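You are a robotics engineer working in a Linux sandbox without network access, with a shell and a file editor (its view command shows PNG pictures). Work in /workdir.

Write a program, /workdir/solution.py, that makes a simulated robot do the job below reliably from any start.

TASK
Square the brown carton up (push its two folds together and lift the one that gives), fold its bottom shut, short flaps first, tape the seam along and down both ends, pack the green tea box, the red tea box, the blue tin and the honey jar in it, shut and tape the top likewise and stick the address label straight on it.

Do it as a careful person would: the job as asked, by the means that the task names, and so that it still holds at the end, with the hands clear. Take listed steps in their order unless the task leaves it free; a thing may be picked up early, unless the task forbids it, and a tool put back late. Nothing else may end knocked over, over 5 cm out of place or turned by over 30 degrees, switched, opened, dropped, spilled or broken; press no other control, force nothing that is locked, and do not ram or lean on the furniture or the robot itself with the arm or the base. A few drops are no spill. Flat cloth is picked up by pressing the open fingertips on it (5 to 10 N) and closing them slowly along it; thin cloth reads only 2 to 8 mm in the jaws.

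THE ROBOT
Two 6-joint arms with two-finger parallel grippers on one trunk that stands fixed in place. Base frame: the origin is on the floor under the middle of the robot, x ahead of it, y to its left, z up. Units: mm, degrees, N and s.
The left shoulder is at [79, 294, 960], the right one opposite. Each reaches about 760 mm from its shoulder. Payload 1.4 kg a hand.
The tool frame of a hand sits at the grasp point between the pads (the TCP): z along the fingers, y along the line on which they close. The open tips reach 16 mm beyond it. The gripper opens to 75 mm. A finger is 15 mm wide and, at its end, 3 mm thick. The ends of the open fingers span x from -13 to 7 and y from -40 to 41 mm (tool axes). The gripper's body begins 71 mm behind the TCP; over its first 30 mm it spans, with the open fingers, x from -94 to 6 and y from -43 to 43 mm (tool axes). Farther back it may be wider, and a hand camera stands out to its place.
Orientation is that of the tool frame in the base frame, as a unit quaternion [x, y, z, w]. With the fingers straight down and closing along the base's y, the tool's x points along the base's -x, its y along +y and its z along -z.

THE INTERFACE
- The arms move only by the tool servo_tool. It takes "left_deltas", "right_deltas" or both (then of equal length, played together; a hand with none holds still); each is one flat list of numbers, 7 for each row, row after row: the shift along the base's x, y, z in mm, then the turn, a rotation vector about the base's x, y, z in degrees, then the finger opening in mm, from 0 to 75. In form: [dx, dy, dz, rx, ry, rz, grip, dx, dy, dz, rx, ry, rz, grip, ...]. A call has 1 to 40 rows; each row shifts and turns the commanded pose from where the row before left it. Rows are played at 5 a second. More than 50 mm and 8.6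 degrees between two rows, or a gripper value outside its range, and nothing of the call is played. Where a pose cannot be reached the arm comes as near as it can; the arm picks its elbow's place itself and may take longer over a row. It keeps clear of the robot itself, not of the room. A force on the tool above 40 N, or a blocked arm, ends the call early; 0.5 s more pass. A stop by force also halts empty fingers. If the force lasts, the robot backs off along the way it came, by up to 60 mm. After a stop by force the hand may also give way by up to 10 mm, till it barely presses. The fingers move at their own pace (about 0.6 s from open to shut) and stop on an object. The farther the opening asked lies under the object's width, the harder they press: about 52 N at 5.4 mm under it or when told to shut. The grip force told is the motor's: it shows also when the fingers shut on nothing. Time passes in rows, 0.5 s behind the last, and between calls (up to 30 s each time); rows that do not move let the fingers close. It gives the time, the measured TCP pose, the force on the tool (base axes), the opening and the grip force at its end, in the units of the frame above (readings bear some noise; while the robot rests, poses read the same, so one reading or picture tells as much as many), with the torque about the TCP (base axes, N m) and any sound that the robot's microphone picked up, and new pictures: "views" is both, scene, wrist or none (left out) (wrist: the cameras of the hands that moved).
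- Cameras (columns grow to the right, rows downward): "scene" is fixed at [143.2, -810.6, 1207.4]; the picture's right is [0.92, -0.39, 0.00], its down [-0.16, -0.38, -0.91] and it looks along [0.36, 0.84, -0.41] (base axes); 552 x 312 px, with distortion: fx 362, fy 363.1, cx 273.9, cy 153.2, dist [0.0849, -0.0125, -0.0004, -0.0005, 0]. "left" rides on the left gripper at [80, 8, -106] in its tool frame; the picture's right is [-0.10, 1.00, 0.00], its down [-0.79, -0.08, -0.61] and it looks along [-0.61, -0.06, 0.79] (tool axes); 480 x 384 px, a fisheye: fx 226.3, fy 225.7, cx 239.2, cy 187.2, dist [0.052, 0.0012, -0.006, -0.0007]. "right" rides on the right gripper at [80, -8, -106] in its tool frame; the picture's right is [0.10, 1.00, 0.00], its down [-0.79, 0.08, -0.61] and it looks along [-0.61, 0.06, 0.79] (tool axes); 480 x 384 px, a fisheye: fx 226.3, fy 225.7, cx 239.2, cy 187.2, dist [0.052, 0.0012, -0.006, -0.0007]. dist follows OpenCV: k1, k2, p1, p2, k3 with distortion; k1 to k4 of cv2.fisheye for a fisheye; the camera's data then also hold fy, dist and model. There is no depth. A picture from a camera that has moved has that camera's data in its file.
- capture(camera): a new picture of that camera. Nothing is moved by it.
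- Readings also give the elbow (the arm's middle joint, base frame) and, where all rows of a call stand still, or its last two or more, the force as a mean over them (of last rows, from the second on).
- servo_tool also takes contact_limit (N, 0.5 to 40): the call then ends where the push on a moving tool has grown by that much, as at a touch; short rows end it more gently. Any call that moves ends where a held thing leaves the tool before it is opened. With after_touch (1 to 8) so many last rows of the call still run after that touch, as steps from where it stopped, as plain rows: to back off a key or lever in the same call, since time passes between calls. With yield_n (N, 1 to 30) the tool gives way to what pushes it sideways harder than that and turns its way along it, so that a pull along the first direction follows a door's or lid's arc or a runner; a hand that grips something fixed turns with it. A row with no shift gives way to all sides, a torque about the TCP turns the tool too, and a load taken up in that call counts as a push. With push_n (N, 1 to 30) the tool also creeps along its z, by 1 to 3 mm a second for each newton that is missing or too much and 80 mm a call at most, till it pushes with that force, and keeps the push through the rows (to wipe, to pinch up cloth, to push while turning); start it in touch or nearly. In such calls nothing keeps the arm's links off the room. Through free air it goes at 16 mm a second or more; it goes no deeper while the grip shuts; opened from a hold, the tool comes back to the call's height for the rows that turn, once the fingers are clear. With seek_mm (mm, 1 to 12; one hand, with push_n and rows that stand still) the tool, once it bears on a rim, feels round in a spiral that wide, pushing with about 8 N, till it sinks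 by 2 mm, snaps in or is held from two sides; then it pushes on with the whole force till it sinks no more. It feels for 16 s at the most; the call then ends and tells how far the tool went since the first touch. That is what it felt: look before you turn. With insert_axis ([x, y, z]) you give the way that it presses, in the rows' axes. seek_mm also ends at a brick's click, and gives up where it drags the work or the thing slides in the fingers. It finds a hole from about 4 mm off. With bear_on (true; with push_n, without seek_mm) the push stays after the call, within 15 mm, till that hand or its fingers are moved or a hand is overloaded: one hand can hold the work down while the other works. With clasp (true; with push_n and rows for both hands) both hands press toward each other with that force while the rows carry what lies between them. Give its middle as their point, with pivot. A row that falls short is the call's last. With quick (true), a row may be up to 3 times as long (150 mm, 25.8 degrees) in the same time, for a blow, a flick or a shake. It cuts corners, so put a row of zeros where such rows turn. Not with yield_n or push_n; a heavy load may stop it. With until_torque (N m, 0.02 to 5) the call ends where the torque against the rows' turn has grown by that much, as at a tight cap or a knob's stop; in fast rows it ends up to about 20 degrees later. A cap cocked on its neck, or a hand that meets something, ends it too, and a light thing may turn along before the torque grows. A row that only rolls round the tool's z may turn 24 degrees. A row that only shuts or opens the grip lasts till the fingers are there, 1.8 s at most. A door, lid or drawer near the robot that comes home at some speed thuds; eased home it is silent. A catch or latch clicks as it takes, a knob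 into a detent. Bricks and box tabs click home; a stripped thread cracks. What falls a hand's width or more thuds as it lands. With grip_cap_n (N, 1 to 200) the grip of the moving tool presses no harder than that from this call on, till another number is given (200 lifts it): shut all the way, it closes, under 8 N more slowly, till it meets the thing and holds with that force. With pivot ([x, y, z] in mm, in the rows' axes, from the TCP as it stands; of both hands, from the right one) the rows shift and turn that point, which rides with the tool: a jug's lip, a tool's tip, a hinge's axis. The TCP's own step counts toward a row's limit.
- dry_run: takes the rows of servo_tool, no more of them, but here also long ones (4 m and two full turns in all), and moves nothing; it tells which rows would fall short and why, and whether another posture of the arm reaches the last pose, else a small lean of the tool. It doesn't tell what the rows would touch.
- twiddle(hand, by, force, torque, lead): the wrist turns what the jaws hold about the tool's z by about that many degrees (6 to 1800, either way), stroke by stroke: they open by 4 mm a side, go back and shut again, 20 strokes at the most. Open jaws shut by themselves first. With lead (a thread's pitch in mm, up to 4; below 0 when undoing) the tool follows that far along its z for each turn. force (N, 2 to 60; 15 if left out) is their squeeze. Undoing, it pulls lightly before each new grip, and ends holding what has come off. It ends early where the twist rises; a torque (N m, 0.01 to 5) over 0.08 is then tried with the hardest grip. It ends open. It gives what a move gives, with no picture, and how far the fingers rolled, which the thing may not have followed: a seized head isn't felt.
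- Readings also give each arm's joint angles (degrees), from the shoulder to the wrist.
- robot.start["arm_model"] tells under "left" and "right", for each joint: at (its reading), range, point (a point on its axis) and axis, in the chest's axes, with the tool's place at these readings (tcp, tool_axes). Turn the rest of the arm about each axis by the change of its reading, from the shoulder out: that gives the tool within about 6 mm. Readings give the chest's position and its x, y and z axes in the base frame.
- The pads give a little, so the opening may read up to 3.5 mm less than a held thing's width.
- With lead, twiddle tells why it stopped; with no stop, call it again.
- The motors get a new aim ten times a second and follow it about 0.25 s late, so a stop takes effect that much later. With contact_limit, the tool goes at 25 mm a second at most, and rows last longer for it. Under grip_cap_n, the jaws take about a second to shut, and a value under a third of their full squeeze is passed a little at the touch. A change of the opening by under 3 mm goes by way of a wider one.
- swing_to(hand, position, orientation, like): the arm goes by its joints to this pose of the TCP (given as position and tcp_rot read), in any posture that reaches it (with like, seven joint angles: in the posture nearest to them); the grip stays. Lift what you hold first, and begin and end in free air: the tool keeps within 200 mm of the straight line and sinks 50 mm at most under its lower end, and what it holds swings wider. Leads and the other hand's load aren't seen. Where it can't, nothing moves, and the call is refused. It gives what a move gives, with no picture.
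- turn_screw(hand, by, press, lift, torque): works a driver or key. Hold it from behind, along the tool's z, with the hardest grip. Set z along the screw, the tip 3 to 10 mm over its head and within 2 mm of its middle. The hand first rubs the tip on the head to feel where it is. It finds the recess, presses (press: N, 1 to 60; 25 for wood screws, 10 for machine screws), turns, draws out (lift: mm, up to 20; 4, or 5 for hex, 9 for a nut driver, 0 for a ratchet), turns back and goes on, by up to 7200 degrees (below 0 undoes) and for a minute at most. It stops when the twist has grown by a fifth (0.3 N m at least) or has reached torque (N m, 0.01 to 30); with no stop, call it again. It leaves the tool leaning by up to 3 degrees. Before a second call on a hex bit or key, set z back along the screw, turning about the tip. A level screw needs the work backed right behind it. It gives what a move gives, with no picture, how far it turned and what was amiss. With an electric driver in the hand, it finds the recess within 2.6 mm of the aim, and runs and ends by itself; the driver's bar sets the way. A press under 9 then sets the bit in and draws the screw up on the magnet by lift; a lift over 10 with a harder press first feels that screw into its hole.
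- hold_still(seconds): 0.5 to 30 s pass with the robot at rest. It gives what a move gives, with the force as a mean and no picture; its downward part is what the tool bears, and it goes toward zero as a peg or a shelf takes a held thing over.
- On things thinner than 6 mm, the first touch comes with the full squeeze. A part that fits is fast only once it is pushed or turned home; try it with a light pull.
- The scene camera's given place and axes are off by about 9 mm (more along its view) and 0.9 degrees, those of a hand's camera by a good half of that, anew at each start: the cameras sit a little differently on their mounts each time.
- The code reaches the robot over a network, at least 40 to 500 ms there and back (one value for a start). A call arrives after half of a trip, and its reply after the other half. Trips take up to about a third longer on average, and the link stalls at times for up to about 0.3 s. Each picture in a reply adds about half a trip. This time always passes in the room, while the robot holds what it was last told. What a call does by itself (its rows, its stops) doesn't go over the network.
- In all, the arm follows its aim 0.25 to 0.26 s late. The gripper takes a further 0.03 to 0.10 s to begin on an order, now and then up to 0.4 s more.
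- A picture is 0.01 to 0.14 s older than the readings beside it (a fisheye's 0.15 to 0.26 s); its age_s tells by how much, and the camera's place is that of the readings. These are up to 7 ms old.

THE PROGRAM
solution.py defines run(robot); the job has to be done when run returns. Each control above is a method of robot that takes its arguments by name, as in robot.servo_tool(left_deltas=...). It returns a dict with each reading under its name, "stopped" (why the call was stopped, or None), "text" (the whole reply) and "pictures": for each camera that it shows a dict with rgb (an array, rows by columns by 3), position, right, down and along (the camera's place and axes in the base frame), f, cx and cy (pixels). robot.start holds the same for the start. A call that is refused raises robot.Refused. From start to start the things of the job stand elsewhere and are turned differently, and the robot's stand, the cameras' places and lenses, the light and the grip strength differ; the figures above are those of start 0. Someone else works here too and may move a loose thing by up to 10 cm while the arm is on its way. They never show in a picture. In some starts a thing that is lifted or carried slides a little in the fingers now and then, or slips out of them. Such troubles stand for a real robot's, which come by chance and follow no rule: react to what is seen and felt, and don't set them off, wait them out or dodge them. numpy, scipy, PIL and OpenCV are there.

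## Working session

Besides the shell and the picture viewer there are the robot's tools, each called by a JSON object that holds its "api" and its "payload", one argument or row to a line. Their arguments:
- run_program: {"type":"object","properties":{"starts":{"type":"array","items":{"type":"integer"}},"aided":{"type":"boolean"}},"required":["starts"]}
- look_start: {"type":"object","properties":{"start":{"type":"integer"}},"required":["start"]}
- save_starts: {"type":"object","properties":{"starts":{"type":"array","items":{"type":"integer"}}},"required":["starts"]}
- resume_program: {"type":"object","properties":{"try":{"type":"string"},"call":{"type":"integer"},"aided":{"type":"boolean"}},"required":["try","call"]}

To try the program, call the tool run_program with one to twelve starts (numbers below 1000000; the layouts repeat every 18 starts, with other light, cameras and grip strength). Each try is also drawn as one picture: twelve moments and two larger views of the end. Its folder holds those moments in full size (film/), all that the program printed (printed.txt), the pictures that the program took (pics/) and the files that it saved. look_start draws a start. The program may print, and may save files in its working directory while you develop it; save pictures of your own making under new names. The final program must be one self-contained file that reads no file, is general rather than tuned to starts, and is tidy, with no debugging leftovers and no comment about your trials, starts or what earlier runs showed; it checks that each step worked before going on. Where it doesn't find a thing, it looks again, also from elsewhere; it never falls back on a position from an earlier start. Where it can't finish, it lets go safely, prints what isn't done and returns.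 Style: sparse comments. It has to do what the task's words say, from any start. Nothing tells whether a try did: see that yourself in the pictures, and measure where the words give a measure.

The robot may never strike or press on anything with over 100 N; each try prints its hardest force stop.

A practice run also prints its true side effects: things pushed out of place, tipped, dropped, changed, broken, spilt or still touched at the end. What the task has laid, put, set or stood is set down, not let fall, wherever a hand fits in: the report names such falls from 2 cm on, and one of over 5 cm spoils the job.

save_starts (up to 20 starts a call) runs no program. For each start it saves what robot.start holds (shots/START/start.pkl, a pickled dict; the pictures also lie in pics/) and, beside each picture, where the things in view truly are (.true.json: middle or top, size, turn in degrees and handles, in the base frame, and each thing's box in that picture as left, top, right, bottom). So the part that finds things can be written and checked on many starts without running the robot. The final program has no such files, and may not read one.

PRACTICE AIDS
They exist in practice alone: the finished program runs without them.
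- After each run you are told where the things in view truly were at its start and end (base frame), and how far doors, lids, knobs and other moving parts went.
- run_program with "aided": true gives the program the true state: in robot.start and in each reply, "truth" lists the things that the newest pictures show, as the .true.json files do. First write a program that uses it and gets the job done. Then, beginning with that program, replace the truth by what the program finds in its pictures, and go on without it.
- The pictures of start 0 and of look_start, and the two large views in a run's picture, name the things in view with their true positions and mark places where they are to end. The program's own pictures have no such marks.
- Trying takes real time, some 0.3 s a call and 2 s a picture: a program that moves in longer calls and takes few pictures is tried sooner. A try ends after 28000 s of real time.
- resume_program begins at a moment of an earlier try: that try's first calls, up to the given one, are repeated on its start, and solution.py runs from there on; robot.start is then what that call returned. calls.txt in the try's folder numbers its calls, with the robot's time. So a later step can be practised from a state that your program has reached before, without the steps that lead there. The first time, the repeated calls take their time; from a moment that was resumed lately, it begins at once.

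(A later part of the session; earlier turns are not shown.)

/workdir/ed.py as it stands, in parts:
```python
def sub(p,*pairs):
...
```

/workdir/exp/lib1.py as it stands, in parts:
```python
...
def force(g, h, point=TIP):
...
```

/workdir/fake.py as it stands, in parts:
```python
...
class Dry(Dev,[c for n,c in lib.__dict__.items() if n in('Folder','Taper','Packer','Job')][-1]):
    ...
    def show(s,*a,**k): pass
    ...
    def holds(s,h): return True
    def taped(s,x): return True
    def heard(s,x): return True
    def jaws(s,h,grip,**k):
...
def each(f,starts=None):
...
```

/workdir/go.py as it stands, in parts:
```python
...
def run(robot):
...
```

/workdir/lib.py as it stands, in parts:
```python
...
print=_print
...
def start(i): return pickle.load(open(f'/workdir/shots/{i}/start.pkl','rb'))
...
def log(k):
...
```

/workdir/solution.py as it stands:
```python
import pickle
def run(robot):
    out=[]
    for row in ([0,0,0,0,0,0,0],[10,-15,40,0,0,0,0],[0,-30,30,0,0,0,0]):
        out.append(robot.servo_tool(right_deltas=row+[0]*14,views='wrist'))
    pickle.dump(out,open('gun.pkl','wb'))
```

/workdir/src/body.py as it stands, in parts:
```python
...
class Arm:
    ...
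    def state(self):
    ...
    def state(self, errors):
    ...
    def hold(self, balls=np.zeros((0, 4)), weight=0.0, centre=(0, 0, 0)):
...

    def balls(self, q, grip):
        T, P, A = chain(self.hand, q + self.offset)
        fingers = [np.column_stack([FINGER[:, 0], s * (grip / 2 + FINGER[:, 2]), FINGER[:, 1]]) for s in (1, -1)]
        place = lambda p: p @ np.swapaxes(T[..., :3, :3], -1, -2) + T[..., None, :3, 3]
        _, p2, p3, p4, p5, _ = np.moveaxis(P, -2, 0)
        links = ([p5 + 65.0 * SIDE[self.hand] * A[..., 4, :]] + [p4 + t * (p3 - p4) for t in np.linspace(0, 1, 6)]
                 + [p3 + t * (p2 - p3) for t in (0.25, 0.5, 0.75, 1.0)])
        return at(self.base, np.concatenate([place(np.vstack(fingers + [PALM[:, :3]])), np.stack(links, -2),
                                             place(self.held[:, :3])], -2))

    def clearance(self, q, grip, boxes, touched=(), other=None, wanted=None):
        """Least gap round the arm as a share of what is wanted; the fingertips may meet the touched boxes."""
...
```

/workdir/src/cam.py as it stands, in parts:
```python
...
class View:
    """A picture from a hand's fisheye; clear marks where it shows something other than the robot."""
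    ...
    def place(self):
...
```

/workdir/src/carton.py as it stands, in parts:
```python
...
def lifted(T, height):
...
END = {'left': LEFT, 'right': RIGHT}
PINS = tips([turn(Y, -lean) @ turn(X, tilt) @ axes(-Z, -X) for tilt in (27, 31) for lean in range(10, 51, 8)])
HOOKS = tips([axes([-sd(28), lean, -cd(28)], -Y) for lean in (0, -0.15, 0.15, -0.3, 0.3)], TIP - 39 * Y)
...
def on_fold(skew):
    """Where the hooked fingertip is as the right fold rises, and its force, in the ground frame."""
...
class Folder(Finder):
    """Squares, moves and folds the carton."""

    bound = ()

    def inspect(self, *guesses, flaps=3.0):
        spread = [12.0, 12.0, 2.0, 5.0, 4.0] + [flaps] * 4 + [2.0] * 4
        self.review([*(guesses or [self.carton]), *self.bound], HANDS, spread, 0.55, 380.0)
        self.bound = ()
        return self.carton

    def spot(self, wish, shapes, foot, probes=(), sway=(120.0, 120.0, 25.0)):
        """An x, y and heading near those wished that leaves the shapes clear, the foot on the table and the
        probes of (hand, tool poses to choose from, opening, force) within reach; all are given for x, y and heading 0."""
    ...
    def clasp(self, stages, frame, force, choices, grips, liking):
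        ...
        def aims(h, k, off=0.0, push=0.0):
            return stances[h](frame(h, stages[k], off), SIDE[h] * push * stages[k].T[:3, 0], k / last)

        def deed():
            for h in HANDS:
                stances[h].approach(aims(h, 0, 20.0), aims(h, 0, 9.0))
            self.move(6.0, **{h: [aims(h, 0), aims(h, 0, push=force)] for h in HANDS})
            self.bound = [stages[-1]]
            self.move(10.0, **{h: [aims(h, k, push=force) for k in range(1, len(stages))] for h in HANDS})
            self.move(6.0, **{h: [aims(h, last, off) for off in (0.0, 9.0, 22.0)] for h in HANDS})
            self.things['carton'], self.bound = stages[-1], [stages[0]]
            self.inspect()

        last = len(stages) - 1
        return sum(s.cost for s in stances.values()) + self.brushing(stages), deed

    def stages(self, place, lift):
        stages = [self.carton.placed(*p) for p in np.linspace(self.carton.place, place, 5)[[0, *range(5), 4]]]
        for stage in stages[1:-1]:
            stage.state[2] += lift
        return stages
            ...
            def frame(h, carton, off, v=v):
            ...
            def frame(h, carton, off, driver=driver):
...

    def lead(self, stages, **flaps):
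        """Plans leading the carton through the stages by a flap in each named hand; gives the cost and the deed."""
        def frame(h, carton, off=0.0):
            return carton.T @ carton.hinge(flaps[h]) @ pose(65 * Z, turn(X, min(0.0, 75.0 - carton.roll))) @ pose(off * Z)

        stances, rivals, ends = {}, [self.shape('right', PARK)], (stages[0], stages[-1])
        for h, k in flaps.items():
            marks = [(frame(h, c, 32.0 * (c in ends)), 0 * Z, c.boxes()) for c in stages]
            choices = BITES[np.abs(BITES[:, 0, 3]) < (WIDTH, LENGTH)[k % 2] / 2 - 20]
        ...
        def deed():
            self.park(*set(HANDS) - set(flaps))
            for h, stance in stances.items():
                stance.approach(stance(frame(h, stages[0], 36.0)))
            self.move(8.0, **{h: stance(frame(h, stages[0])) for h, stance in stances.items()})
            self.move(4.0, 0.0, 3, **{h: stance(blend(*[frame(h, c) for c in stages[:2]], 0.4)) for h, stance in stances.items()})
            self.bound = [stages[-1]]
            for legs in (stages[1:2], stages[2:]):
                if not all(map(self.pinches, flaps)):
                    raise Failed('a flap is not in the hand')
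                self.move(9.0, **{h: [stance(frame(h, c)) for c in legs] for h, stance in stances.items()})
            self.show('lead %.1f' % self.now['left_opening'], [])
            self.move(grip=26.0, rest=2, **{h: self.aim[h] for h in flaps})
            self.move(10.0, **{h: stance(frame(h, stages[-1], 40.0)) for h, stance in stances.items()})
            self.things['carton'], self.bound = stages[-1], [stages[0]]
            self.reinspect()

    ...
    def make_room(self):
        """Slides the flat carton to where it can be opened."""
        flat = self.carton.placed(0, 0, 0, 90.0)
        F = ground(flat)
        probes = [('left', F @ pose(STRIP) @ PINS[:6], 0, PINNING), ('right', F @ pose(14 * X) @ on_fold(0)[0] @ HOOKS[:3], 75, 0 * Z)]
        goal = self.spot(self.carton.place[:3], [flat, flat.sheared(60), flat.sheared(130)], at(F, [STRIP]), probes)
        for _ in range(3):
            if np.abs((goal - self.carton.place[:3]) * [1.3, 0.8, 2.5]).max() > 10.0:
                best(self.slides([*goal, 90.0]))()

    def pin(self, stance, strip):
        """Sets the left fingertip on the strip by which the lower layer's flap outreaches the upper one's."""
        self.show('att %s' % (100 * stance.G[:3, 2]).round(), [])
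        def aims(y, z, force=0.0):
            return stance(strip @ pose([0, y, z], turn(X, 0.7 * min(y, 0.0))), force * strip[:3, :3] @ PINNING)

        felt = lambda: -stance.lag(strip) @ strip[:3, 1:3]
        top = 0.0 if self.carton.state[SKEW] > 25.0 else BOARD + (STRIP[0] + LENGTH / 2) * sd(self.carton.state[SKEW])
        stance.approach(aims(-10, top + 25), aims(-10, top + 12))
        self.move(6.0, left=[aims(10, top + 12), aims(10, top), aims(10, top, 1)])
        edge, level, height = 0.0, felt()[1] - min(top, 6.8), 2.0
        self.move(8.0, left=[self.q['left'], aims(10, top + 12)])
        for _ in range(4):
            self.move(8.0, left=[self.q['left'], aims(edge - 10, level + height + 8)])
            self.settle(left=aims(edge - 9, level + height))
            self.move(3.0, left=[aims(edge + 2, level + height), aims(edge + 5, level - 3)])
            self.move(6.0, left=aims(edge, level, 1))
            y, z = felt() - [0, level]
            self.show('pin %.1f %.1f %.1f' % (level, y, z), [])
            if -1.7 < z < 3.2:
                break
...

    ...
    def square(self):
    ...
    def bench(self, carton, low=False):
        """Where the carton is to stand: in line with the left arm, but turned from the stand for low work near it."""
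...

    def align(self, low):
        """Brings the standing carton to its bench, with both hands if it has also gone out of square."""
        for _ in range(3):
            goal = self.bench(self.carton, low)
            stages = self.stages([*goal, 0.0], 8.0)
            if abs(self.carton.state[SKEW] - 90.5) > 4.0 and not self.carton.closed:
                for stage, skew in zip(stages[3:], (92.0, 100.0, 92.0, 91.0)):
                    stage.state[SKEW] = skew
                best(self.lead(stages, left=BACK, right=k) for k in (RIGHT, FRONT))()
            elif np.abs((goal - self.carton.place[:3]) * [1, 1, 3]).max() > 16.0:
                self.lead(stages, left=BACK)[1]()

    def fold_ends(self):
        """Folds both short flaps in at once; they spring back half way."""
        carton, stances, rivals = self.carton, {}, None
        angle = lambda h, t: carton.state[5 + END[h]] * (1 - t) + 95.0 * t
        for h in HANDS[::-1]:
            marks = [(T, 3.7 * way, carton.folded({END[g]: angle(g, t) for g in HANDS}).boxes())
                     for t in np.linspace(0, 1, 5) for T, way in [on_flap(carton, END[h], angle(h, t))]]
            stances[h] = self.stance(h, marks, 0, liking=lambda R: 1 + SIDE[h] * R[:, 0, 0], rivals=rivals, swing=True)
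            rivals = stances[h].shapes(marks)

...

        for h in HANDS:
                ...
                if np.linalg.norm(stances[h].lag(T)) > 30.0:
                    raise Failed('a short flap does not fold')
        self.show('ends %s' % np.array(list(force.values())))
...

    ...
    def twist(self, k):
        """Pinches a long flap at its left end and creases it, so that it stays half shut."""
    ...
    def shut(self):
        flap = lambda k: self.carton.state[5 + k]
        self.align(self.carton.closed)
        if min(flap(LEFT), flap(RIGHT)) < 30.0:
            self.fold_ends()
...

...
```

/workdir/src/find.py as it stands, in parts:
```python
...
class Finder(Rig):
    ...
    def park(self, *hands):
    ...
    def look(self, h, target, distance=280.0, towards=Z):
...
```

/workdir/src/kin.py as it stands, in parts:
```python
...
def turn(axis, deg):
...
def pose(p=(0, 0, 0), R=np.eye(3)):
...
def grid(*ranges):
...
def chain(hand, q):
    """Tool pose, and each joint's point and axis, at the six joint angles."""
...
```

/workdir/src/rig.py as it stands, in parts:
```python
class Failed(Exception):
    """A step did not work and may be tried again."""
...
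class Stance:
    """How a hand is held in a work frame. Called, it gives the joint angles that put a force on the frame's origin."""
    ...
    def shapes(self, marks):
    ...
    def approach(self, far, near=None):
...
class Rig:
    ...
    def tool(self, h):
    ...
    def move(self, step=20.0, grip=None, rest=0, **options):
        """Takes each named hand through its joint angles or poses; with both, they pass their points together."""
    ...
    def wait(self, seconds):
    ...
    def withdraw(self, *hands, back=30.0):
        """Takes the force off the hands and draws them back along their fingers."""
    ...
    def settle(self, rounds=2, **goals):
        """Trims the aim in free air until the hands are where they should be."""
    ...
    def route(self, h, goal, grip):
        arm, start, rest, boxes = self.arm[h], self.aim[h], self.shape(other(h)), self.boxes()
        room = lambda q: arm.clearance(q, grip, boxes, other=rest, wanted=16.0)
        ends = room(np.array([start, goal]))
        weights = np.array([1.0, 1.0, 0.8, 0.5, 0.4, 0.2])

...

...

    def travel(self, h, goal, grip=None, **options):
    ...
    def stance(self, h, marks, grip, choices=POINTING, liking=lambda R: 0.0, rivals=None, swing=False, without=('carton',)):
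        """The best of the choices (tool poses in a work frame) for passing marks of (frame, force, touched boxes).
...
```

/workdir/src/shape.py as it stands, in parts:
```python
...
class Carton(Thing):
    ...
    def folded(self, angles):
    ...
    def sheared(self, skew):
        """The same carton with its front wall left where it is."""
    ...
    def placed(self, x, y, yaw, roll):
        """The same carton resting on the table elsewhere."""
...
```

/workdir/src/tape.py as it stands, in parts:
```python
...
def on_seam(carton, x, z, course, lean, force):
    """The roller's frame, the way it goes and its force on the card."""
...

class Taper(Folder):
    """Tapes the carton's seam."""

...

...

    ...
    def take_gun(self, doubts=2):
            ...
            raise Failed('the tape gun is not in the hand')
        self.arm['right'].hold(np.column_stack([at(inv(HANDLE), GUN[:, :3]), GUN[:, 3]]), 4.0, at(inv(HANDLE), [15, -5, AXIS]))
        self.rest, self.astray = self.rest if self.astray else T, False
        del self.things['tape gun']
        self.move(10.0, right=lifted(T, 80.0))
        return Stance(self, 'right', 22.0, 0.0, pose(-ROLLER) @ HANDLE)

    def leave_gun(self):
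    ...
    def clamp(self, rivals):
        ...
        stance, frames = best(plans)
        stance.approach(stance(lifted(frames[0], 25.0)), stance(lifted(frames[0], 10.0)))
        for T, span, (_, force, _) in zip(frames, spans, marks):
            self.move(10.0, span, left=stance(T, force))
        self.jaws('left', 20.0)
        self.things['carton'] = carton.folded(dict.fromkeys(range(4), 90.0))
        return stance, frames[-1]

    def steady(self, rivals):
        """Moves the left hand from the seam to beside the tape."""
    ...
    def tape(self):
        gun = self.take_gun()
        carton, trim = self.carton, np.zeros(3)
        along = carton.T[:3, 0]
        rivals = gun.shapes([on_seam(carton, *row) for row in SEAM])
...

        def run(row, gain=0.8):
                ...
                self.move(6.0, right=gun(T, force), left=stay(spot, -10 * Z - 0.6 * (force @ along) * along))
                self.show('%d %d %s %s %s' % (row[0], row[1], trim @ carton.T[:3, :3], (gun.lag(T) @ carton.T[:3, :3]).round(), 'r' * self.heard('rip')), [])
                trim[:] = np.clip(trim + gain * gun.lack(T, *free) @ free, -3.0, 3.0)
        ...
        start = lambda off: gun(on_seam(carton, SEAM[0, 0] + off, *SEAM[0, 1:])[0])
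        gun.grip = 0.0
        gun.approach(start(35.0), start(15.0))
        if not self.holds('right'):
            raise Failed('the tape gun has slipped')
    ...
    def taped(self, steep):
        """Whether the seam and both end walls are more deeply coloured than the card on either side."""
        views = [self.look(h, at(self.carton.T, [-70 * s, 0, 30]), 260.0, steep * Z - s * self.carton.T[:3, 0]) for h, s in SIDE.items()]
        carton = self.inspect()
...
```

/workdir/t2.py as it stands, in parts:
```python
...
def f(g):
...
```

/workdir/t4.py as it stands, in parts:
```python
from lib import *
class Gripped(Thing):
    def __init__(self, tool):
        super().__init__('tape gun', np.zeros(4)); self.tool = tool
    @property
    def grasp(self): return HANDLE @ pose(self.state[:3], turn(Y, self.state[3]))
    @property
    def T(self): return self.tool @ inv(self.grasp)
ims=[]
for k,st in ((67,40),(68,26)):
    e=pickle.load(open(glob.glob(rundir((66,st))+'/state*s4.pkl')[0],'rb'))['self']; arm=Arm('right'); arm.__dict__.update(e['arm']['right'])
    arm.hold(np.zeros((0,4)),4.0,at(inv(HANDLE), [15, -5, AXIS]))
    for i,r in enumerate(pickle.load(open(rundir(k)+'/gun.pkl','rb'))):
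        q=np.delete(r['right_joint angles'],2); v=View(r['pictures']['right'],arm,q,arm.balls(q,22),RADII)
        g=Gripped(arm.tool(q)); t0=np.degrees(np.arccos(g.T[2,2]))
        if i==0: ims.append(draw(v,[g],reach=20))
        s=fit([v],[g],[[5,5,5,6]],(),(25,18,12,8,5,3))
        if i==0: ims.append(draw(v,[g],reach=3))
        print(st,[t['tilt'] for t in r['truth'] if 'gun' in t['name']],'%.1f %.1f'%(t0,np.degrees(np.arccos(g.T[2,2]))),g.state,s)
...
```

View /workdir/v/a.png

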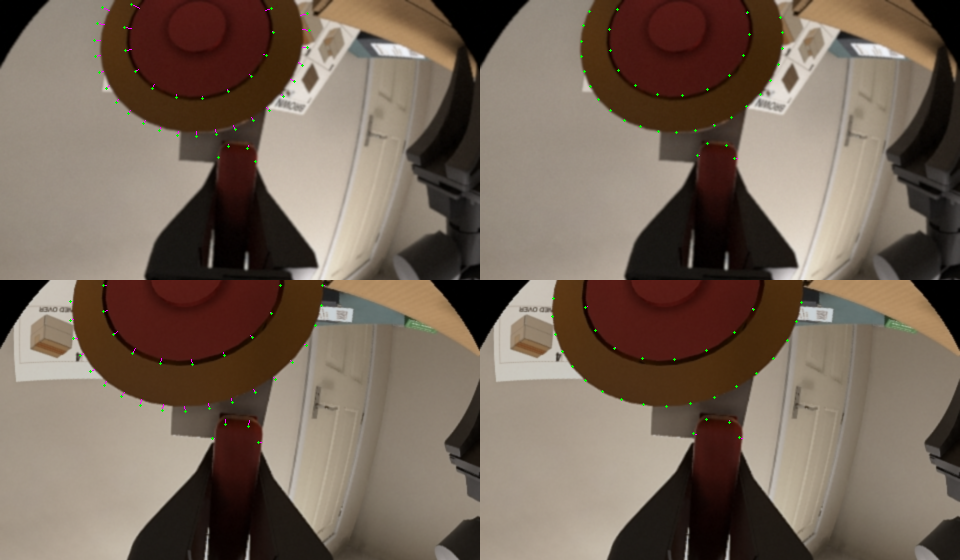

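```bash
cd /workdir; cat > t.py <<'E'
from lib import *
for r in log((66,30)):
    if 664<=r['n']<=669: print(r['n'],np.delete(r['right_joint angles'],2),r['aim']['right'],r['right_position'])
print([l for r in log((66,30)) if r['n']==668 for l in r['text'].split('\n') if 'reach' in l])
E
python3 t.py; sed -n '/^def chain/,$p' src/kin.py; grep -n "PARK =" src/*.py; sed -n '/#789 /,$p' runs/066_start40/out.txt | grep -v MOVED | cut -c1-150 | head -12
```

```text
664 [ 57.2 -18.7 144.4 -16.6 125.6 -13.9] [ 56.  -18.4 145.5 -15.3 127.7 -16.3] [337.0, -65.3, 1009.4]
665 [ 57.9 -19.  143.7 -17.2 125.4 -12.8] [ 57.2 -18.7 144.4 -16.6 125.6 -13.9] [335.0, -58.2, 1016.9]
666 [ 63.7 -27.2 145.1  -9.2 130.4  -9.4] [ 63.5 -26.8 145.3  -9.2 130.6 -10.1] [301.3, -67.2, 1028.7]
667 [ 63.7 -27.2 145.2  -9.2 130.3  -9.4] [ 63.5 -26.8 145.3  -9.2 130.6 -10.1] [301.3, -67.2, 1028.6]
668 [ 56.1 -46.9  99.6 -33.2 155.  -57.8] [  4.7 -25.6  81.2   9.6 130.4  53.7] [223.1, -355.7, 1432.9]
669 [ 56.6 -46.9  99.7 -35.3 155.6 -59.4] [  4.7 -25.6  81.2   9.6 130.4  53.7] [221.6, -358.5, 1433.0]
["right hand out of reach, approached as far as the arm can: row 23 (row 23: the arm can't take that pose from this posture; short by 9.0 mm and 1.0 degrees)"]
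def chain(hand, q):
    """Tool pose, and each joint's point and axis, at the six joint angles."""
    s = SIDE[hand]
    q = np.moveaxis(np.asarray(q, float), -1, 0)
    R = turn(Z, -s * q[0])
    p1 = np.array([60.0, 300.0 * s, 960.0]) + 0.0 * R[..., 0]
    p2 = p1 + 20.0 * R[..., 0]
    p3 = p2 + 264.0 * (R @ turn(Y, q[1]))[..., 2]
    p4 = p3 + 252.2 * (R @ turn(Y, q[1] + q[2] - 13.76))[..., 2]
    R4 = R @ turn(Y, q[1] + q[2] + q[3])
    p5 = p4 + 74.0 * R4[..., 2]
    R5 = R4 @ turn(X, -s * (q[4] - 90.0))
    R6 = R5 @ turn(Z, -s * q[5])
    return (pose(p5 + R6 @ [44.0, 0.0, 166.2], R6), np.stack([p1, p2, p3, p4, p5, p5], -2),
            np.stack([-s * R[..., 2], R[..., 1], R[..., 1], R[..., 1], -s * R4[..., 0], -s * R5[..., 2]], -2))


def joints(hand, T):
    """Joint angles for a tool pose and their least margin in degrees (below 0: out of reach)."""
    s = SIDE[hand]
    w = np.moveaxis(T[..., :3, :] @ [-44.0, 0.0, -166.2, 1.0] - [60.0, 300.0 * s, 960.0], -1, 0)
    az = heading(w)
    M = turn(Z, -az) @ T[..., :3, :3]
    pitch = wrap(heading([M[..., 2, 2], M[..., 0, 2]]) - 135.0) + 135.0
    side = np.degrees(np.arcsin(np.clip(-M[..., 1, 2], -1, 1)))
    roll = heading([M[..., 1, 1], M[..., 1, 0]])
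    r, h = np.hypot(w[0], w[1]) - 20.0 - 74.0 * sd(pitch), w[2] - 74.0 * cd(pitch)
    c = (r * r + h * h - 264.0 ** 2 - 252.2 ** 2) / (2 * 264.0 * 252.2)
    bend = np.degrees(np.arccos(np.clip(c, -1, 1)))
    q2, q3 = heading([h, r]) - heading([264.0 + 252.2 * cd(bend), 252.2 * sd(bend)]), bend + 13.76
    q = np.stack([-s * az, q2, q3, pitch - q2 - q3, 90.0 - s * side, -s * roll], -1)
    return q, np.minimum(q - LOW, HIGH - q).min(-1) - 100.0 * np.maximum(0.0, c - 1.0)
src/find.py:3:PARK = np.array([-25.0, 5.0, 85.0, 75.0, 90.0, 0.0])
#789 ['stopped in row 11 (left hand): the held thing left the tool; the commanded pose is now the measured one']
#791 TROUBLE a move was cut short seal:1633 tape:1601 steady:1571 withdraw:751 move:710 play:727
why deed l 18.4 0:lee=-1.4 0:room50=-0.8 5:carton42=-1.4
#813 ["left hand out of reach, approached as far as the arm can: row 23 (row 23: the arm would meet the robot's body; short by 10.0 mm and 1.0 degrees
#815 TROUBLE a move was cut short seal:1632 align:1320 deed:1187 approach:1999 approach:651 travel:942 travel:802 move:710 play:727
why deed l 25.7 0:J4=0.4 0:lee=-0.2 0:room50=-0.3 6:carton41=-1.8
#829 ["left hand out of reach, approached as far as the arm can: row 8 (row 8: the arm would meet the robot's body; short by 12.0 mm and 2.0 degrees)"
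#831 TROUBLE a move was cut short seal:1632 align:1320 deed:1187 approach:1999 approach:651 travel:942 travel:802 move:710 play:727
EXC Failed('a move was cut short') run:2014 attempt:1872 seal:1632 align:1320 deed:1187 approach:1999 approach:651 travel:942 travel:802 move:710 play
```

```bash
cd /workdir && cat ed.py; cat > t.py <<'E'
from ed import sub
sub('rig',
"        room = lambda q: arm.clearance(q, grip, boxes, other=rest, wanted=16.0)\n",
"        room = lambda q: np.minimum(arm.clearance(q, grip, boxes, other=rest, wanted=16.0), arm.outreach(q) / 30.0 - 2.0)\n")
sub('body',
"    def balls(self, q, grip):",
'''    def outreach(self, q):
        """How far the wrist is from the shoulder's upright axis, near which the arm loses its way."""
        P = chain(self.hand, q)[1]
        return ((P[..., 4, :] - P[..., 0, :]) * (P[..., 1, :] - P[..., 0, :])).sum(-1) / 20.0

    def balls(self, q, grip):''')
sub('carton',
'''def best(plans):…[0])[1]
''','''def best(plans, enough=-np.inf):
    """What goes with the least cost, or with the first that is low enough."""
    least = np.inf, None
    for plan in plans:
        least = min(least, plan, key=lambda p: p[0])
        if least[0] < enough:
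            break
    return least[1]
''',
"for tilt in (27, 31) for","for tilt in (27, 31, 35) for",
"flat.sheared(130)], at","flat.sheared(133)], at",
'''        self.move(6.0, left=[aims(10, top + 12), aims(10, top), aims(10, top, 1)])
''','''        self.move(6.0, left=[aims(10, top + 12), aims(10, top), aims(10, top, 0.5)])
        self.move(6.0, left=aims(10, felt()[1], 1))
''',
'''        marks = [(F @ pose(8 * X)…        self.withdraw('right')
''','''        marks = [(F @ pose(8 * (a < 90) * X) @ on_fold(a)[0], -2 * R[:, 0], []) for a in (0, 30, 60, 90, 130)]
        hook = self.stance('right', marks, 75, HOOKS, lambda R: np.abs(R[:, 1, 2]), without=('carton', 'table'))
        pin = self.stance('left', [(strip @ pose(-12 * Y, turn(X, -8)), 0 * Z, [TOP]), (strip, R @ PINNING, [TOP])], 0, PINS,
                          lambda R: R[:, 0, 2] ** 2 - 2 * R[:, 1, 2], hook.shapes(marks)[-1:], without=('carton', 'table'))
        self.park('right')
        unpin = self.pin(pin, strip)
        outside, pinned = F @ pose(11 * X) @ on_fold(first)[0], pin.lag(strip)

        def fold(skew):
            return F @ pose((pinned - pin.lag(strip)) @ R[:, 0] * X) @ on_fold(skew)[0]

        arc = lambda skew, share=1.0: hook(fold(skew), share * R @ on_fold(skew)[1])
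        hook.approach(hook(outside, back=35.0), hook(outside, back=8.0))
        self.move(5.0, right=[hook(outside), arc(first)])
        reached = first
        for skew in [a for a in (0, 15, 30, 50, 70, 95, 115, 122, 127, 131) if a >= first]:
            self.move(8.0, right=[arc(a) for a in np.linspace(reached, skew, 2 + int(skew - reached) // 5)[1:]])
            reached, self.things['carton'] = skew, carton.sheared(max(skew, 2.1))
            self.show('arc %d %s %s' % (skew, hook.lag(fold(skew)) @ R, pin.lag(strip) @ R), [])
            if np.linalg.norm(hook.lag(fold(skew))) > (40.0 if 0 < skew < 120 else 16.0):
                break
        if reached > 120:
            self.wait(16.0)
            self.show('held', ['right'], K=F)
            self.move(6.0, right=[arc(a, max(0, a - 100) / 30) for a in range(120, 74, -9)])
        unpin()
        self.withdraw('right')
''',
'''            for legs in (stages[1:2], stages[2:]):''','''            for legs, rest in ((stages[1:2], 0), (stages[2:5], dwell), (stages[5:], 0)):''',
'''                self.move(9.0, **{h: [stance(frame(h, c)) for c in legs]''','''                self.move(9.0, rest=rest, **{h: [stance(frame(h, c)) for c in legs]''',
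"    def lead(self, stages, **flaps):","    def lead(self, stages, dwell=0, **flaps):",
'''    def align(self, low):…    def fold_ends(self):''','''    def align(self, low):
        """Brings the standing carton to its bench, with both hands if it has also gone out of square."""
        for _ in range(3):
            goal = self.bench(self.carton, low)
            stages = self.stages([*goal, 0.0], 8.0)
            if abs(self.carton.state[SKEW] - 90.5) > 4.0 and not self.carton.closed:
                for stage, skew in zip(stages[3:], (92.0, 100.0, 92.0, 91.0)):
                    stage.state[SKEW] = skew
                best(self.lead(stages, left=BACK, right=k) for k in (RIGHT, FRONT))()
            elif np.abs((goal - self.carton.place[:3]) * [1, 1, 3]).max() > 16.0:
                best((self.lead(stages, **{h: k}) for h in HANDS for k in (BACK, FRONT)), 1.5)()

    def splay(self):
        """Bends both long flaps outward, out of the way of the short ones."""
        stages = self.stages(self.carton.place, 0.0)
        for stage, angle in zip(stages[2:], (-8.0, -16.0, -22.0, -12.0, -7.0)):
            stage.state[[5 + BACK, 5 + FRONT]] = angle
        best((self.lead(stages, 18, left=a, right=b) for a, b in ((BACK, FRONT), (FRONT, BACK))), 1.5)()
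        self.jammed = False

    def fold_ends(self):''',
"""                    raise Failed('a short flap does not fold')""","""                    self.jammed = True
                    raise Failed('a short flap does not fold')""",
"    bound = ()\n\n","    bound, jammed = (), False\n\n",
'''        self.align(self.carton.closed)
        if min''','''        if self.jammed or (min(flap(LEFT), flap(RIGHT)) < 30.0 and max(flap(FRONT), flap(BACK)) > 3.0):
            self.splay()
        self.align(self.carton.closed)
        if min''')
sub('tape',
'''class Taper(Folder):''','''class Gripped(Thing):
    """The gun in a hand with the given pose; its state is how far it has slid and drooped in the fingers."""

    def __init__(self, tool):
        super().__init__('tape gun', np.zeros(4))
        self.tool = tool

    @property
    def grasp(self):
        return HANDLE @ pose(self.state[:3], turn(Y, self.state[3]))

    @property
    def T(self):
        return self.tool @ inv(self.grasp)


class Taper(Folder):''',
'''        self.arm['right'].hold(np.column_stack([at(inv(HANDLE), GUN[:, :3]), GUN[:, 3]]), 4.0, at(inv(HANDLE), [15, -5, AXIS]))
''','''        stance = self.wield(HANDLE)
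''',
'''        return Stance(self, 'right', 22.0, 0.0, pose(-ROLLER) @ HANDLE)
''','''        return stance

    def wield(self, grasp):
        self.arm['right'].hold(np.column_stack([at(inv(grasp), GUN[:, :3]), GUN[:, 3]]), 4.0, at(inv(grasp), [15, -5, AXIS]))
        return Stance(self, 'right', 0.0, 0.0, pose(-ROLLER) @ grasp)

    def gauge_gun(self):
        """Sees how the gun sits in the hand; tape sticks only if the roller lies flat."""
        self.jaws('right', 0.0, views='wrist')
        arm, q, gun = self.arm['right'], self.q['right'], Gripped(self.tool('right'))
        view = View(self.now['pictures']['right'], arm, q, arm.balls(q, 22.0)[:len(RADII)], RADII)
        fits = [(fit([view], [g], [[5.0, 4.0, 5.0, 6.0]], (), (25, 18, 12, 8, 5, 3))[0][0], g)
                for g in map(gun.changed, grid([0], [0], [0], (0, 6, 12)))]
        share, gun = max(fits, key=lambda f: f[0])
        self.show('grasp %.2f %s' % (share, gun.state), [])
        if not self.holds('right') or share < 0.4 or np.abs(gun.state).max() > 14.0:
            raise Failed('the tape gun has slipped')
        return self.wield(gun.grasp)
''',
'''        stance.approach(stance(lifted(frames[0], 25.0)), stance(lifted(frames[0], 10.0)))
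''','''        rim, wide = lifted(frames[0], 16.0 * cd(angles[0])), np.clip(50.0 - FLAP * sd(angles[0]), 0.0, 12.0)
        over = lambda side, up: stance(rim @ pose([0, side * wide, up], turn(X, -min(2.0 * wide, 14.0))))
        stance.approach(over(1, 25.0), over(1, 10.0))
        self.move(6.0, left=[over(1, 0.0), over(-1, 0.0), stance(frames[0] @ pose(-0.7 * wide * Y))])
''',
'''        self.jaws('left', 20.0)
''','''        if self.jaws('left', 20.0) > 22.5:
            raise Failed('the long flaps are not held shut')
''',
'''                self.show('%d %d %s %s %s' ''','''                rips.append(self.heard('rip'))
                if np.linalg.norm(gun.lag(T)) > 35.0:
                    raise Failed('the tape gun is stuck')
                self.show('%d %d %s %s %s' ''',
"        carton, trim = self.carton, np.zeros(3)\n","        carton, trim, rips = self.carton, np.zeros(3), []\n",
'''        gun.grip = 0.0
…            run(row)
''','''        self.travel('right', start(35.0))
        for harder in (0.0, 0.7, 1.4):
            gun = self.gauge_gun()
            self.settle(right=start(15.0))
            for row in SEAM[:3]:
                run(row + [0, 0, 0, 0, harder])
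            if any(rips):
                break
            self.move(8.0, right=[gun(on_seam(carton, 140, *SEAM[2, 1:])[0]), start(35.0)], left=stay(spot, -10 * Z))
        else:
            raise Failed('the tape does not stick')
        for k, row in enumerate(SEAM[3:], 3):
            if k == HANDOVER:
                stay, spot = self.steady(rivals[HANDOVER - 1::2])
            run(row)
''',
'''        """Whether the seam and both end walls are more deeply coloured than the card on either side."""
…        P = at''','''        """Whether the seam and the left wall, where the tape ends, are more deeply coloured than the card beside."""
        views = [self.look(h, at(self.carton.T, [-70 * s, 0, 30]), 260.0, steep * Z - s * self.carton.T[:3, 0]) for h, s in SIDE.items()]
        carton = self.inspect()
        spots = np.vstack([grid([-113.5], [0], (26, 38)), grid(range(-90, 91, 30), [0], [HEIGHT / 2 + BOARD])])
        facing = np.array([-X, -X] + [Z] * 7) @ carton.T[:3, :3].T
        P = at''')
E
python3 t.py; sed -i 's/    def taped(s,x): return True/    def taped(s,x): return True\n    def gauge_gun(s): return s.wield(HANDLE@spun(Y,7))/' fake.py; cat t2.py; cat go.py; cat src/pack.py
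```

```text
def sub(p,*pairs):
    p=p if '.' in p else '/workdir/src/%s.py'%p
    s=open(p).read()
    for a,b in zip(pairs[::2],pairs[1::2]):
        if '…' in a:
            x,y=a.split('…'); i=s.index(x); j=s.index(y,i+len(x))+len(y); s=s[:i]+b+s[j:]
        else:
            assert a in s,a
            s=s.replace(a,b)
    open(p,'w').write(s)
from fake import *
def f(g):
    g.why=2.5
    for k,(n,s) in enumerate(g.steps()[1:]):
        if k in (5,6,7,8): del g.things[GOODS[k-5]]; continue
        s()
        if k in (0,1,2,4,9,10): lib.print(k,g.carton.place[:3].round())
each(f)


class G(Dev, Job):
    def trouble(self, e):
        import traceback
        print('#%d TROUBLE %s %s' % (self.n, str(e)[:120], ' '.join('%s:%d' % (t.name, t.lineno) for t in traceback.extract_tb(e.__traceback__)[1:])))

@guarded
def run(robot):
    g = G(robot, RES)
    for k, (name, step) in enumerate(g.steps()):
        if k < getattr(g, 'done', 0): continue
        g.attempt(step); g.done = k + 1; g.mark('s%d' % (k + 1))
        if g.done == UPTO: break


PAD = np.array([-3.0, 0.0, 4.0])
HOLD = 27.0
BERTHS = dict(zip(GOODS, [(-4, 42), (-4, -26), (73, 38), (72, -28)]))
NIPS = np.array([pose(-24 * sd(slant) * Y, turn(Z, slant) @ axes(X, c * Y)) @ pose(-TIP) for slant in range(-70, 41, 10) for c in (1, -1)])
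LID = HEIGHT / 2 + BOARD


def grasps(options):
    """Tool poses on one of the goods, each from a heading, a sideways lean and a pitch."""
    return tips(turn(Z, options[..., 0]) @ turn(X, options[..., 1]) @ turn(Y, -options[..., 2]) @ axes(-Z, -X), PAD)


def breadth(name):
    return np.ptp(SHAPES[name][0].corners[:, 1])


class Packer(Taper):
    """Fills and labels the carton."""

    load = lost = None

    def picking(self, h, name, pitch, leeway):
        options = grid(range(0, 360, 180 if 'box' in name else 10), (-10, 0, 10), pitch + np.arange(-leeway, leeway + 1, 5))
        marks = [(lifted(self.things[name].T, HOLD + up), 0 * Z, []) for up in (0, 60)]
        return self.stance(h, marks, breadth(name) + 16, grasps(options),
                           lambda R: options[:, 1] ** 2 / 100 + ((options[:, 2] - pitch) / leeway) ** 2, without=(name,))

    def pick(self, stance, name):
        """Lifts one of the goods, unless a last look shows that it has been moved."""
        h, above = stance.hand, lambda up: stance(lifted(thing.T, HOLD + up))
        thing = self.things[name]
        stance.approach(above(60.0))
        if not self.unmoved(h, name):
            return False
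        thing = self.things[name]
        self.settle(**{h: above(34.0)})
        self.move(8.0, **{h: above(0.0)})
        held = abs(self.jaws(h, 0.0, grip_cap_n=30.0) - breadth(name)) < 7.0
        self.show('%s %.1f' % (name, self.now[h + '_opening']), [])
        if held:
            self.arm[h].hold([(*stance.point + 7 * Z, 42 if 'box' in name else 32)], 1.2, stance.point)
            self.load = stance, self.things.pop(name)
        else:
            self.jaws(h, stance.grip)
        self.move(10.0, **{h: above(60.0)})
        return held

    def put(self, stance, name, frames):
        """Sets the held thing down by way of the frames, lowest first."""
        h = stance.hand
        stance.grip = 0.0
        stance.approach(stance(frames[-1]))
        if not self.holds(h):
            raise Failed(f'the {name} has slipped')
        self.move(12.0, **{h: [stance(T) for T in frames[:0:-1]]})
        self.settle(**{h: stance(frames[1])})
        self.move(6.0, **{h: stance(lifted(frames[0], -2.0))})
        self.arm[h].hold()
        self.move(**{h: stance(frames[0])})
        self.show('set %s' % stance.lag(frames[0]), [])
        if not self.holds(h):
            raise Failed(f'the {name} has slipped')
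        self.jaws(h, breadth(name) + 8.0, grip_cap_n=200.0)
        self.load = None
        self.move(5.0, **{h: stance(frames[1])})
        self.move(15.0, **{h: [stance(T) for T in frames[2:]]})

    def put_back(self):
        """Returns what was picked up to its place; if it has slipped, it lies somewhere on the way."""
        stance, thing = self.load
        h = stance.hand
        if self.holds(h):
            self.put(stance, thing.name, [lifted(thing.T, HOLD + up) for up in (0, 25, 65)])
        else:
            thing.state[:2] += 0.3 * (self.tool(h)[:2, 3] - thing.state[:2])
            self.lost = thing
            self.arm[h].hold()
            self.jaws(h, 0.0, grip_cap_n=200.0)
        self.things[thing.name], self.load = thing, None

    def regain(self, thing):
        """Looks for what has slipped, in the carton and else on the table."""
        T = self.carton.T
        inside = thing.changed([*T[:2, 3], TABLE + 2 * BOARD, self.carton.state[3]])
        views = [self.look('right', inside.state[:3], 340.0, Z + lean * T[:3, 1]) for lean in (0.12, -0.12)]
        taken = [at(T, [*berth, 0])[:2] for name, berth in BERTHS.items() if name not in self.things]
        score = search(views, inside, *[range(-110, 111, 4)] * 2, range(0, 180, 10), 4.0, taken)
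        if score > 0.3 and np.all(np.abs(at(inv(T), inside.state[:3])[:2]) < [LENGTH / 2, WIDTH / 2]):
            del self.things[thing.name]
        else:
            self.review([thing], HANDS, distance=300.0)
        self.lost = None

    def relay(self, name, pitch):
        """The left hand sets a thing down where the right can take it."""
        stance = self.picking('left', name, 15, 30)
        if self.pick(stance, name):
            y = stance.G[:3, 1]
            stance.G = pose(R=turn(np.cross(y, Z), -np.degrees(np.arcsin(y[2])))) @ stance.G
            thing = self.load[1].changed([0, 0, TABLE, -heading(-stance.G[:3, 0])])
            probes = [(h, lifted(T, up)[None], breadth(name) + 16, 0 * Z) for up in (HOLD, HOLD + 60) for h, T in
                      (('left', thing.T @ stance.G), ('right', lifted(grasps(np.array([180, 0, pitch])), TABLE)))]
            x, y, yaw = self.spot([330, 30, -50], [thing], grid((-30, 30), (-20, 20), [0]), probes, (150.0, 150.0, 50.0))
            thing.state += [x, y, 0, yaw]
            self.put(stance, name, [lifted(thing.T, HOLD + up) for up in (0, 25, 65)])
            self.things[name] = thing
        self.park('left')

    def stowing(self, name):
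        """How to set a thing down in its berth; the hand leans from the wall, so that it lands on its inner edge."""
        T, (x, y), plans = self.carton.T, BERTHS[name], []
        shaft = [box(T @ spun(Z, 90 * k), [half, -170, -50], [half + 60, 170, 127]) for k, half in enumerate([110, 75] * 2)]
        for lean in np.sign(y) * np.array([0, 7, 14, 20]):
            edge = np.sign(y) * breadth(name) / 2 * Y
            berth = T @ pose([x, y, BOARD - HEIGHT / 2] - edge, turn(X, lean)) @ pose(edge + HOLD * Z)
            frames = [pose(up * Z - min(0.4, up / 150) * y * T[:3, 1]) @ berth for up in (0, 45, 100, 150, 210)]
            frames[1] = lifted(berth, 45)
            stance = self.stance('right', [(F, 0 * Z, shaft) for F in frames], breadth(name) - 8,
                                 grasps(grid((0, 180), [0], range(-10, 51, 5))), lambda R: 1 + R[:, 2, 2], without=('carton', name))
            plans.append((stance.cost + abs(lean) / 20, stance, frames))
        return min(plans, key=lambda plan: plan[0])[1:]

    def stow(self, name):
        if self.lost:
            self.regain(self.lost)
        for _ in range(8):
            if name not in self.things:
                return self.inspect()
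            berth, frames = self.stowing(name)
            pitch = np.degrees(np.arcsin(-berth.G[2, 0]))
            stance = self.picking('right', name, pitch, 10)
            if stance.cost > 2.0:
                self.park('right')
                self.relay(name, pitch)
                continue
            self.park('left')
            if self.pick(stance, name):
                self.put(berth, name, frames)
        raise Failed(f'the {name} is not packed')

    def label(self):
        self.park('right')
        feeder, carton = self.review([self.things['label feeder']], ['left']), self.carton
        laid = [carton.T @ pose([x, -26, LID + up], turn(Y, dip)) for x, up, dip in
                ((-42, 70, 4), (-42, 50, 4), (-38, 32, 8), (-42, 10, 24), (-90, 15, 24))]
        plans = []
        for dip in (4, 14, 24):
            taken = feeder.T @ pose([0, -68, 75], turn(Z, 90)) @ pose([(-30, 0, 0), (0, 0, 0), (-32, 0, 1), (-48, 0, 28), (-50, 0, 75)], turn(Y, dip))
            marks = [(T, 0 * Z, feeder.boxes()[:1] + carton.boxes()) for T in taken] + [(T, 0 * Z, []) for T in laid]
            plans.append((self.stance('left', marks, 12, NIPS, lambda R: 2 - 2 * R[:, 0, 2] + dip / 30, without=('label feeder', 'carton')), taken))
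        nip, taken = min(plans, key=lambda plan: plan[0].cost)
        nip.grip = 24.0
        nip.approach(nip(taken[0] @ pose(-12 * X)), nip(taken[0]))
        self.move(8.0, left=nip(taken[1]))
        self.jaws('left', 0.0)
        self.move(5.0, left=[nip(T) for T in taken[2:]], views='wrist', rest=2)
        self.view('left'); self.show('nip %.2f' % self.now['left_opening'], [])
        self.arm['left'].hold([(*at(inv(nip.G), [x, y, -0.3 * x]), 22) for x in (25, 80) for y in (-20, 20)])
        self.travel('left', nip(laid[0]), step=20.0)
        self.settle(left=nip(laid[1]))
        self.arm['left'].hold()
        self.move(5.0, left=[nip(T) for T in laid[2:4]])
        dabs = carton.T @ pose(grid((42, 0, -42), [-26], [LID + 1]))
        dab = self.stance('right', [(T, -6 * Z, carton.boxes()) for T in dabs], 30, FLATS, lambda R: 2 + 2 * R[:, 2, 2],
                          rivals=[self.shape('left'), None])
        dab.approach(dab(lifted(dabs[0], 25.0)))
        for k, T in enumerate(dabs):
            self.move(8.0, right=[dab(lifted(T, 15.0)), dab(T), dab(T, -6 * Z)])
            if k == 0:
                self.jaws('left', 10.0)
                self.move(5.0, left=nip(laid[4]))
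                self.park('left')
            self.move(10.0, right=[dab(T), dab(lifted(T, 20.0))])
        label = self.review([Thing('label', [*at(carton.T, [0, -26, LID + 1]), carton.state[3]])], ['right'])
        self.show('label %s %.1f' % (at(inv(carton.T), label.state[:3]), label.state[3] - carton.state[3]), [])
        if abs(wrap(label.state[3] - self.inspect().state[3], 90.0)) > 8.0:
            raise Unfinished('the label is crooked')
```

```bash
cd /workdir && cat > t.py <<'E'
from fake import *
def f(g):
    for n in GOODS: del g.things[n]
    c=g.carton; c.state[4:]=[90,100,0,94,0,90,90,90,90]; c=c.placed(0,0,0,0); g.things['carton']=c.placed(*g.bench(c,True),0); g.why=0
    lib.print(g.carton.place[:3].round())
    st=g.stance
    def spy(*a,**k):
        S=st(*a,**k); lib.print('%.1f'%S.cost,S.why,(100*S.G[:3,2]).round(),(100*S.G[:3,0]).round()); return S
    g.stance=spy; Stance.approach=lambda *a:0; g.move=lambda *a,**k:0; g.withdraw=g.move
    g.twist(FRONT); g.twist(BACK)
each(f,[4,12,9,8])
E
python3 t.py; grep -h "twist" runs/066*/out.txt | awk '{print $(NF-4),$(NF-3)}' | tr '\n' ';' | sed 's/[^ ;]*\] //g'
```

```text
4 cpu1 t22 [ 388. -160. -67.]; 0.3 [-94. 0. -34.] [ 34. 0. -94.]; 0.2 [-94. 0. -34.] [ 34. 0. -94.]; 0.1 [-97. 0. -26.] [ 26. 0. -97.]; 17.2 3:carton27=-1.4 4:lee=-0.8 4:room43=0.5 [ 26. 0. -97.] [-97. 0. -26.]; 7.4 4:J4=0.1 4:carton9=-0.3 4:lee=-0.1 4:room50=0.3 [ 94. 0. -34.] [-34. 0. -94.]; 2.5 4:J4=0.3 4:carton25=0.5 [ 97. 0. -26.] [-26. 0. -97.]
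12 cpu1 t23 [ 412. -170. -55.]; 1.2 4:carton31=0.5 [-91. 0. -42.] [ 42. 0. -91.]; 0.2 [-94. 0. -34.] [ 34. 0. -94.]; 0.2 [-94. 0. -34.] [ 34. 0. -94.]; 17.6 4:carton12=-1.4 [ 26. 0. -97.] [-97. 0. -26.]; 5.1 4:carton9=0.0 4:lee=-0.3 4:room50=0.3 [ 94. 0. -34.] [-34. 0. -94.]; 0.4 [ 97. 0. -26.] [-26. 0. -97.]
9 cpu1 t23 [ 390. -266. -69.]; 0.2 [-97. 0. -26.] [ 26. 0. -97.]; 0.1 [-97. 0. -26.] [ 26. 0. -97.]; 0.0 [-97. 0. -26.] [ 26. 0. -97.]; 4.7 1:room48=0.0 4:J4=0.4 4:lee=-0.0 [100. 0. -9.] [ -9. 0. -100.]; 1.8 4:lee=0.3 [ 98. 0. -17.] [-17. 0. -98.]; 0.8 [ 98. 0. -17.] [-17. 0. -98.]
8 cpu1 t23 [ 465. -170. -50.]; 0.2 [-94. 0. -34.] [ 34. 0. -94.]; 0.1 [-97. 0. -26.] [ 26. 0. -97.]; 0.1 [-97. 0. -26.] [ 26. 0. -97.]; 5.9 4:J4=0.1 4:lee=-0.0 4:room50=0.3 [ 98. 0. -17.] [-17. 0. -98.]; 0.8 [ 98. 0. -17.] [-17. 0. -98.]; 0.2 [ 98. 0. -17.] [-17. 0. -98.]
fb78;bb77 fb37;bt78;bt44 ft69;fb77;bb78 fb38;twist l;bt66 ft-26;does not;bt36 ft62;fb78;bb78 fb39;why twist;bt62;bt33 ft62;fb78;bb70 fb38;bt62;bt33 ft63;bb-4 fb78;bb78 fb37;fb77;bb78 fb37;why twist;bt63;bt34 ft63;
```

```bash
cd /workdir && sed -n '/== s10/,/== s11/p' runs/066_start30/out.txt | grep -v MOVED | cut -c1-150; cat > t.py <<'E'
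from ed import sub
sub('tape',
'''        rim, wide = lifted…wide * Y))])
''','''        stance.approach(stance(lifted(frames[0], 25.0)), stance(lifted(frames[0], 16.0)))
''',
'''        angles = np.linspace(min(carton.state[[5 + BACK, 5 + FRONT]]), 90.0, 5)
''','''        back, front = carton.state[[5 + BACK, 5 + FRONT]]
        angles, middles = np.linspace(min(back, front), 90.0, 5), np.linspace(FLAP / 2 * (sd(front) - sd(back)), 0.0, 5)
''',
"pose(grid([x], [0], HEIGHT / 2 + BOARD + 60 * cd(angles)))","pose(np.column_stack([np.full(5, x), middles, LID + 60 * cd(angles)]))",
"HEIGHT / 2 + BOARD","LID")
sub('pack',"LID = HEIGHT / 2 + BOARD\n","")
sub('shape',"RIGHT, BACK, LEFT, FRONT = range(4)\n","LID = HEIGHT / 2 + BOARD\nRIGHT, BACK, LEFT, FRONT = range(4)\n")
sub('carton',
"END = {'left': LEFT, 'right': RIGHT}\n","",
'''    def fold_ends(self):
        """Folds both short flaps in at once; they spring back half way."""
''','''    def fold_pair(self, last, seconds, **flaps):
        """Folds two facing flaps in at once and holds them; they spring back half way."""
''',
"END[h]","flaps[h]","END[g]","flaps[g]","95.0 * t","last * t",
"self.jammed = True\n                    raise Failed('a short flap does not fold')","self.jammed = LEFT in flaps.values()\n                    raise Failed('a flap does not fold')",
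'''        self.move(10.0, **{h: [aims(h, t, force[h] * max(0, 2.5…RIGHT: 45.0})
''','''        self.wait(seconds)
        ends = {h: np.interp(48.0, [angle(h, 0), last], [0, 1]) for h in HANDS}
        self.move(10.0, **{h: [aims(h, 1 - t * (1 - end), force[h] * max(0, 1 - 1.25 * t)) for t in np.linspace(0, 1, 6)]
                           + [aims(h, end, off=20.0)] for h, end in ends.items()})
        self.things['carton'] = carton.folded(dict.fromkeys(flaps.values(), 50.0))
''',
"self.fold_ends()","self.fold_pair(95.0, 0.5, left=LEFT, right=RIGHT)",
'''        self.twist(BACK)
        self.inspect(flaps=8.0)
''','''        self.twist(BACK)
        self.inspect(flaps=8.0)
        if 25.0 < min(flap(FRONT), flap(BACK)) and flap(FRONT) + flap(BACK) < 77.0:
            self.fold_pair(86.0, 8.0, left=BACK, right=FRONT)
            self.inspect(flaps=8.0)
''')
E
python3 t.py; python3 t2.py 4 12 3 11
```

```text
#493 t1199 == s10 [91 1 -1 1 -1] dC[-1 1 -4][-0 -0 0] lw90
#511 t1230 ends [2.9 3.6] l[-54 -1 47] r[55 -1 48] dC[-0 1 -4][-0 -0 0] lt99 lw90 rt89
#528 t1259 deep 3.6 r[-80 -5 0] dC[-0 1 -4][-0 -0 0] lt153 lw90
#535 t1288 tucked [90.2 46.9 -0.6 95.1 -2 ] dC[-0 1 -4][-0 0 0] lt93 lw90 rt47
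#546 t1307 deep 2.6 r[55 19 41] dC[0 1 -4][0 -0 0] lt93 rt97 rw90
why twist l 5.5 0:lee=0.4 4:carton31=-0.3
#554 t1335 twist 3.2 [-16 2.2 -25.5] dC[10 -2 6][-8 0 -2] bt66 ft-26 lt93 lw90 rt97
#557 TROUBLE a long flap does not fold shut:1428 twist:1410
#576 t1379 lead 2.4 dC[-8 14 -2][-0 0 3] bt36 ft-12 lt93 lw90 rt86
#582 t1392 tucked [90.6 87 -14 93.7 36.4] dC[-0 0 -1][-0 -0 1] bt36 ft-12 lt93 lw90 rt86
#589 t1420 twist 2.4 [1.5 3.7 -4.5] dC[-0 0 -1][-0 0 -0] bt36 ft62 lt93 lw90 rt88
#596 t1435 == s11 [91 87 34 93 35] dC[1 -1 -1][-0 0 -0] bt36 ft35 lt93 lw90 rt86
4 cpu63 t974 0 [ 397. -141. -98.]; 1 [ 365. -161. -56.]; 2 [ 365. -161. -56.]; 4 [ 373. -155. -68.]; twist l 3.0 4:carton25=0.1; 9 [ 373. -155. -68.]; 10 [ 379. -162. -55.]
12 cpu66 t928 0 [ 412. -226. -90.]; 1 [ 412. -173. -53.]; 2 [ 412. -173. -53.]; 4 [ 413. -171. -55.]; 9 [ 413. -171. -55.]; 10 [ 413. -171. -55.]
3 cpu67 t947 0 [ 458. -104. -79.]; 1 [ 426. -170. -53.]; 2 [ 426. -170. -53.]; 4 [ 426. -170. -53.]; 9 [ 426. -170. -53.]; 10 [ 426. -170. -53.]
11 cpu66 t1052 0 [ 540. -289. -95.]; 1 [ 471. -236. -53.]; 2 [ 471. -236. -53.]; 4 [ 471. -238. -54.]; 9 [ 460. -170. -50.]; 10 [ 460. -170. -50.]
```

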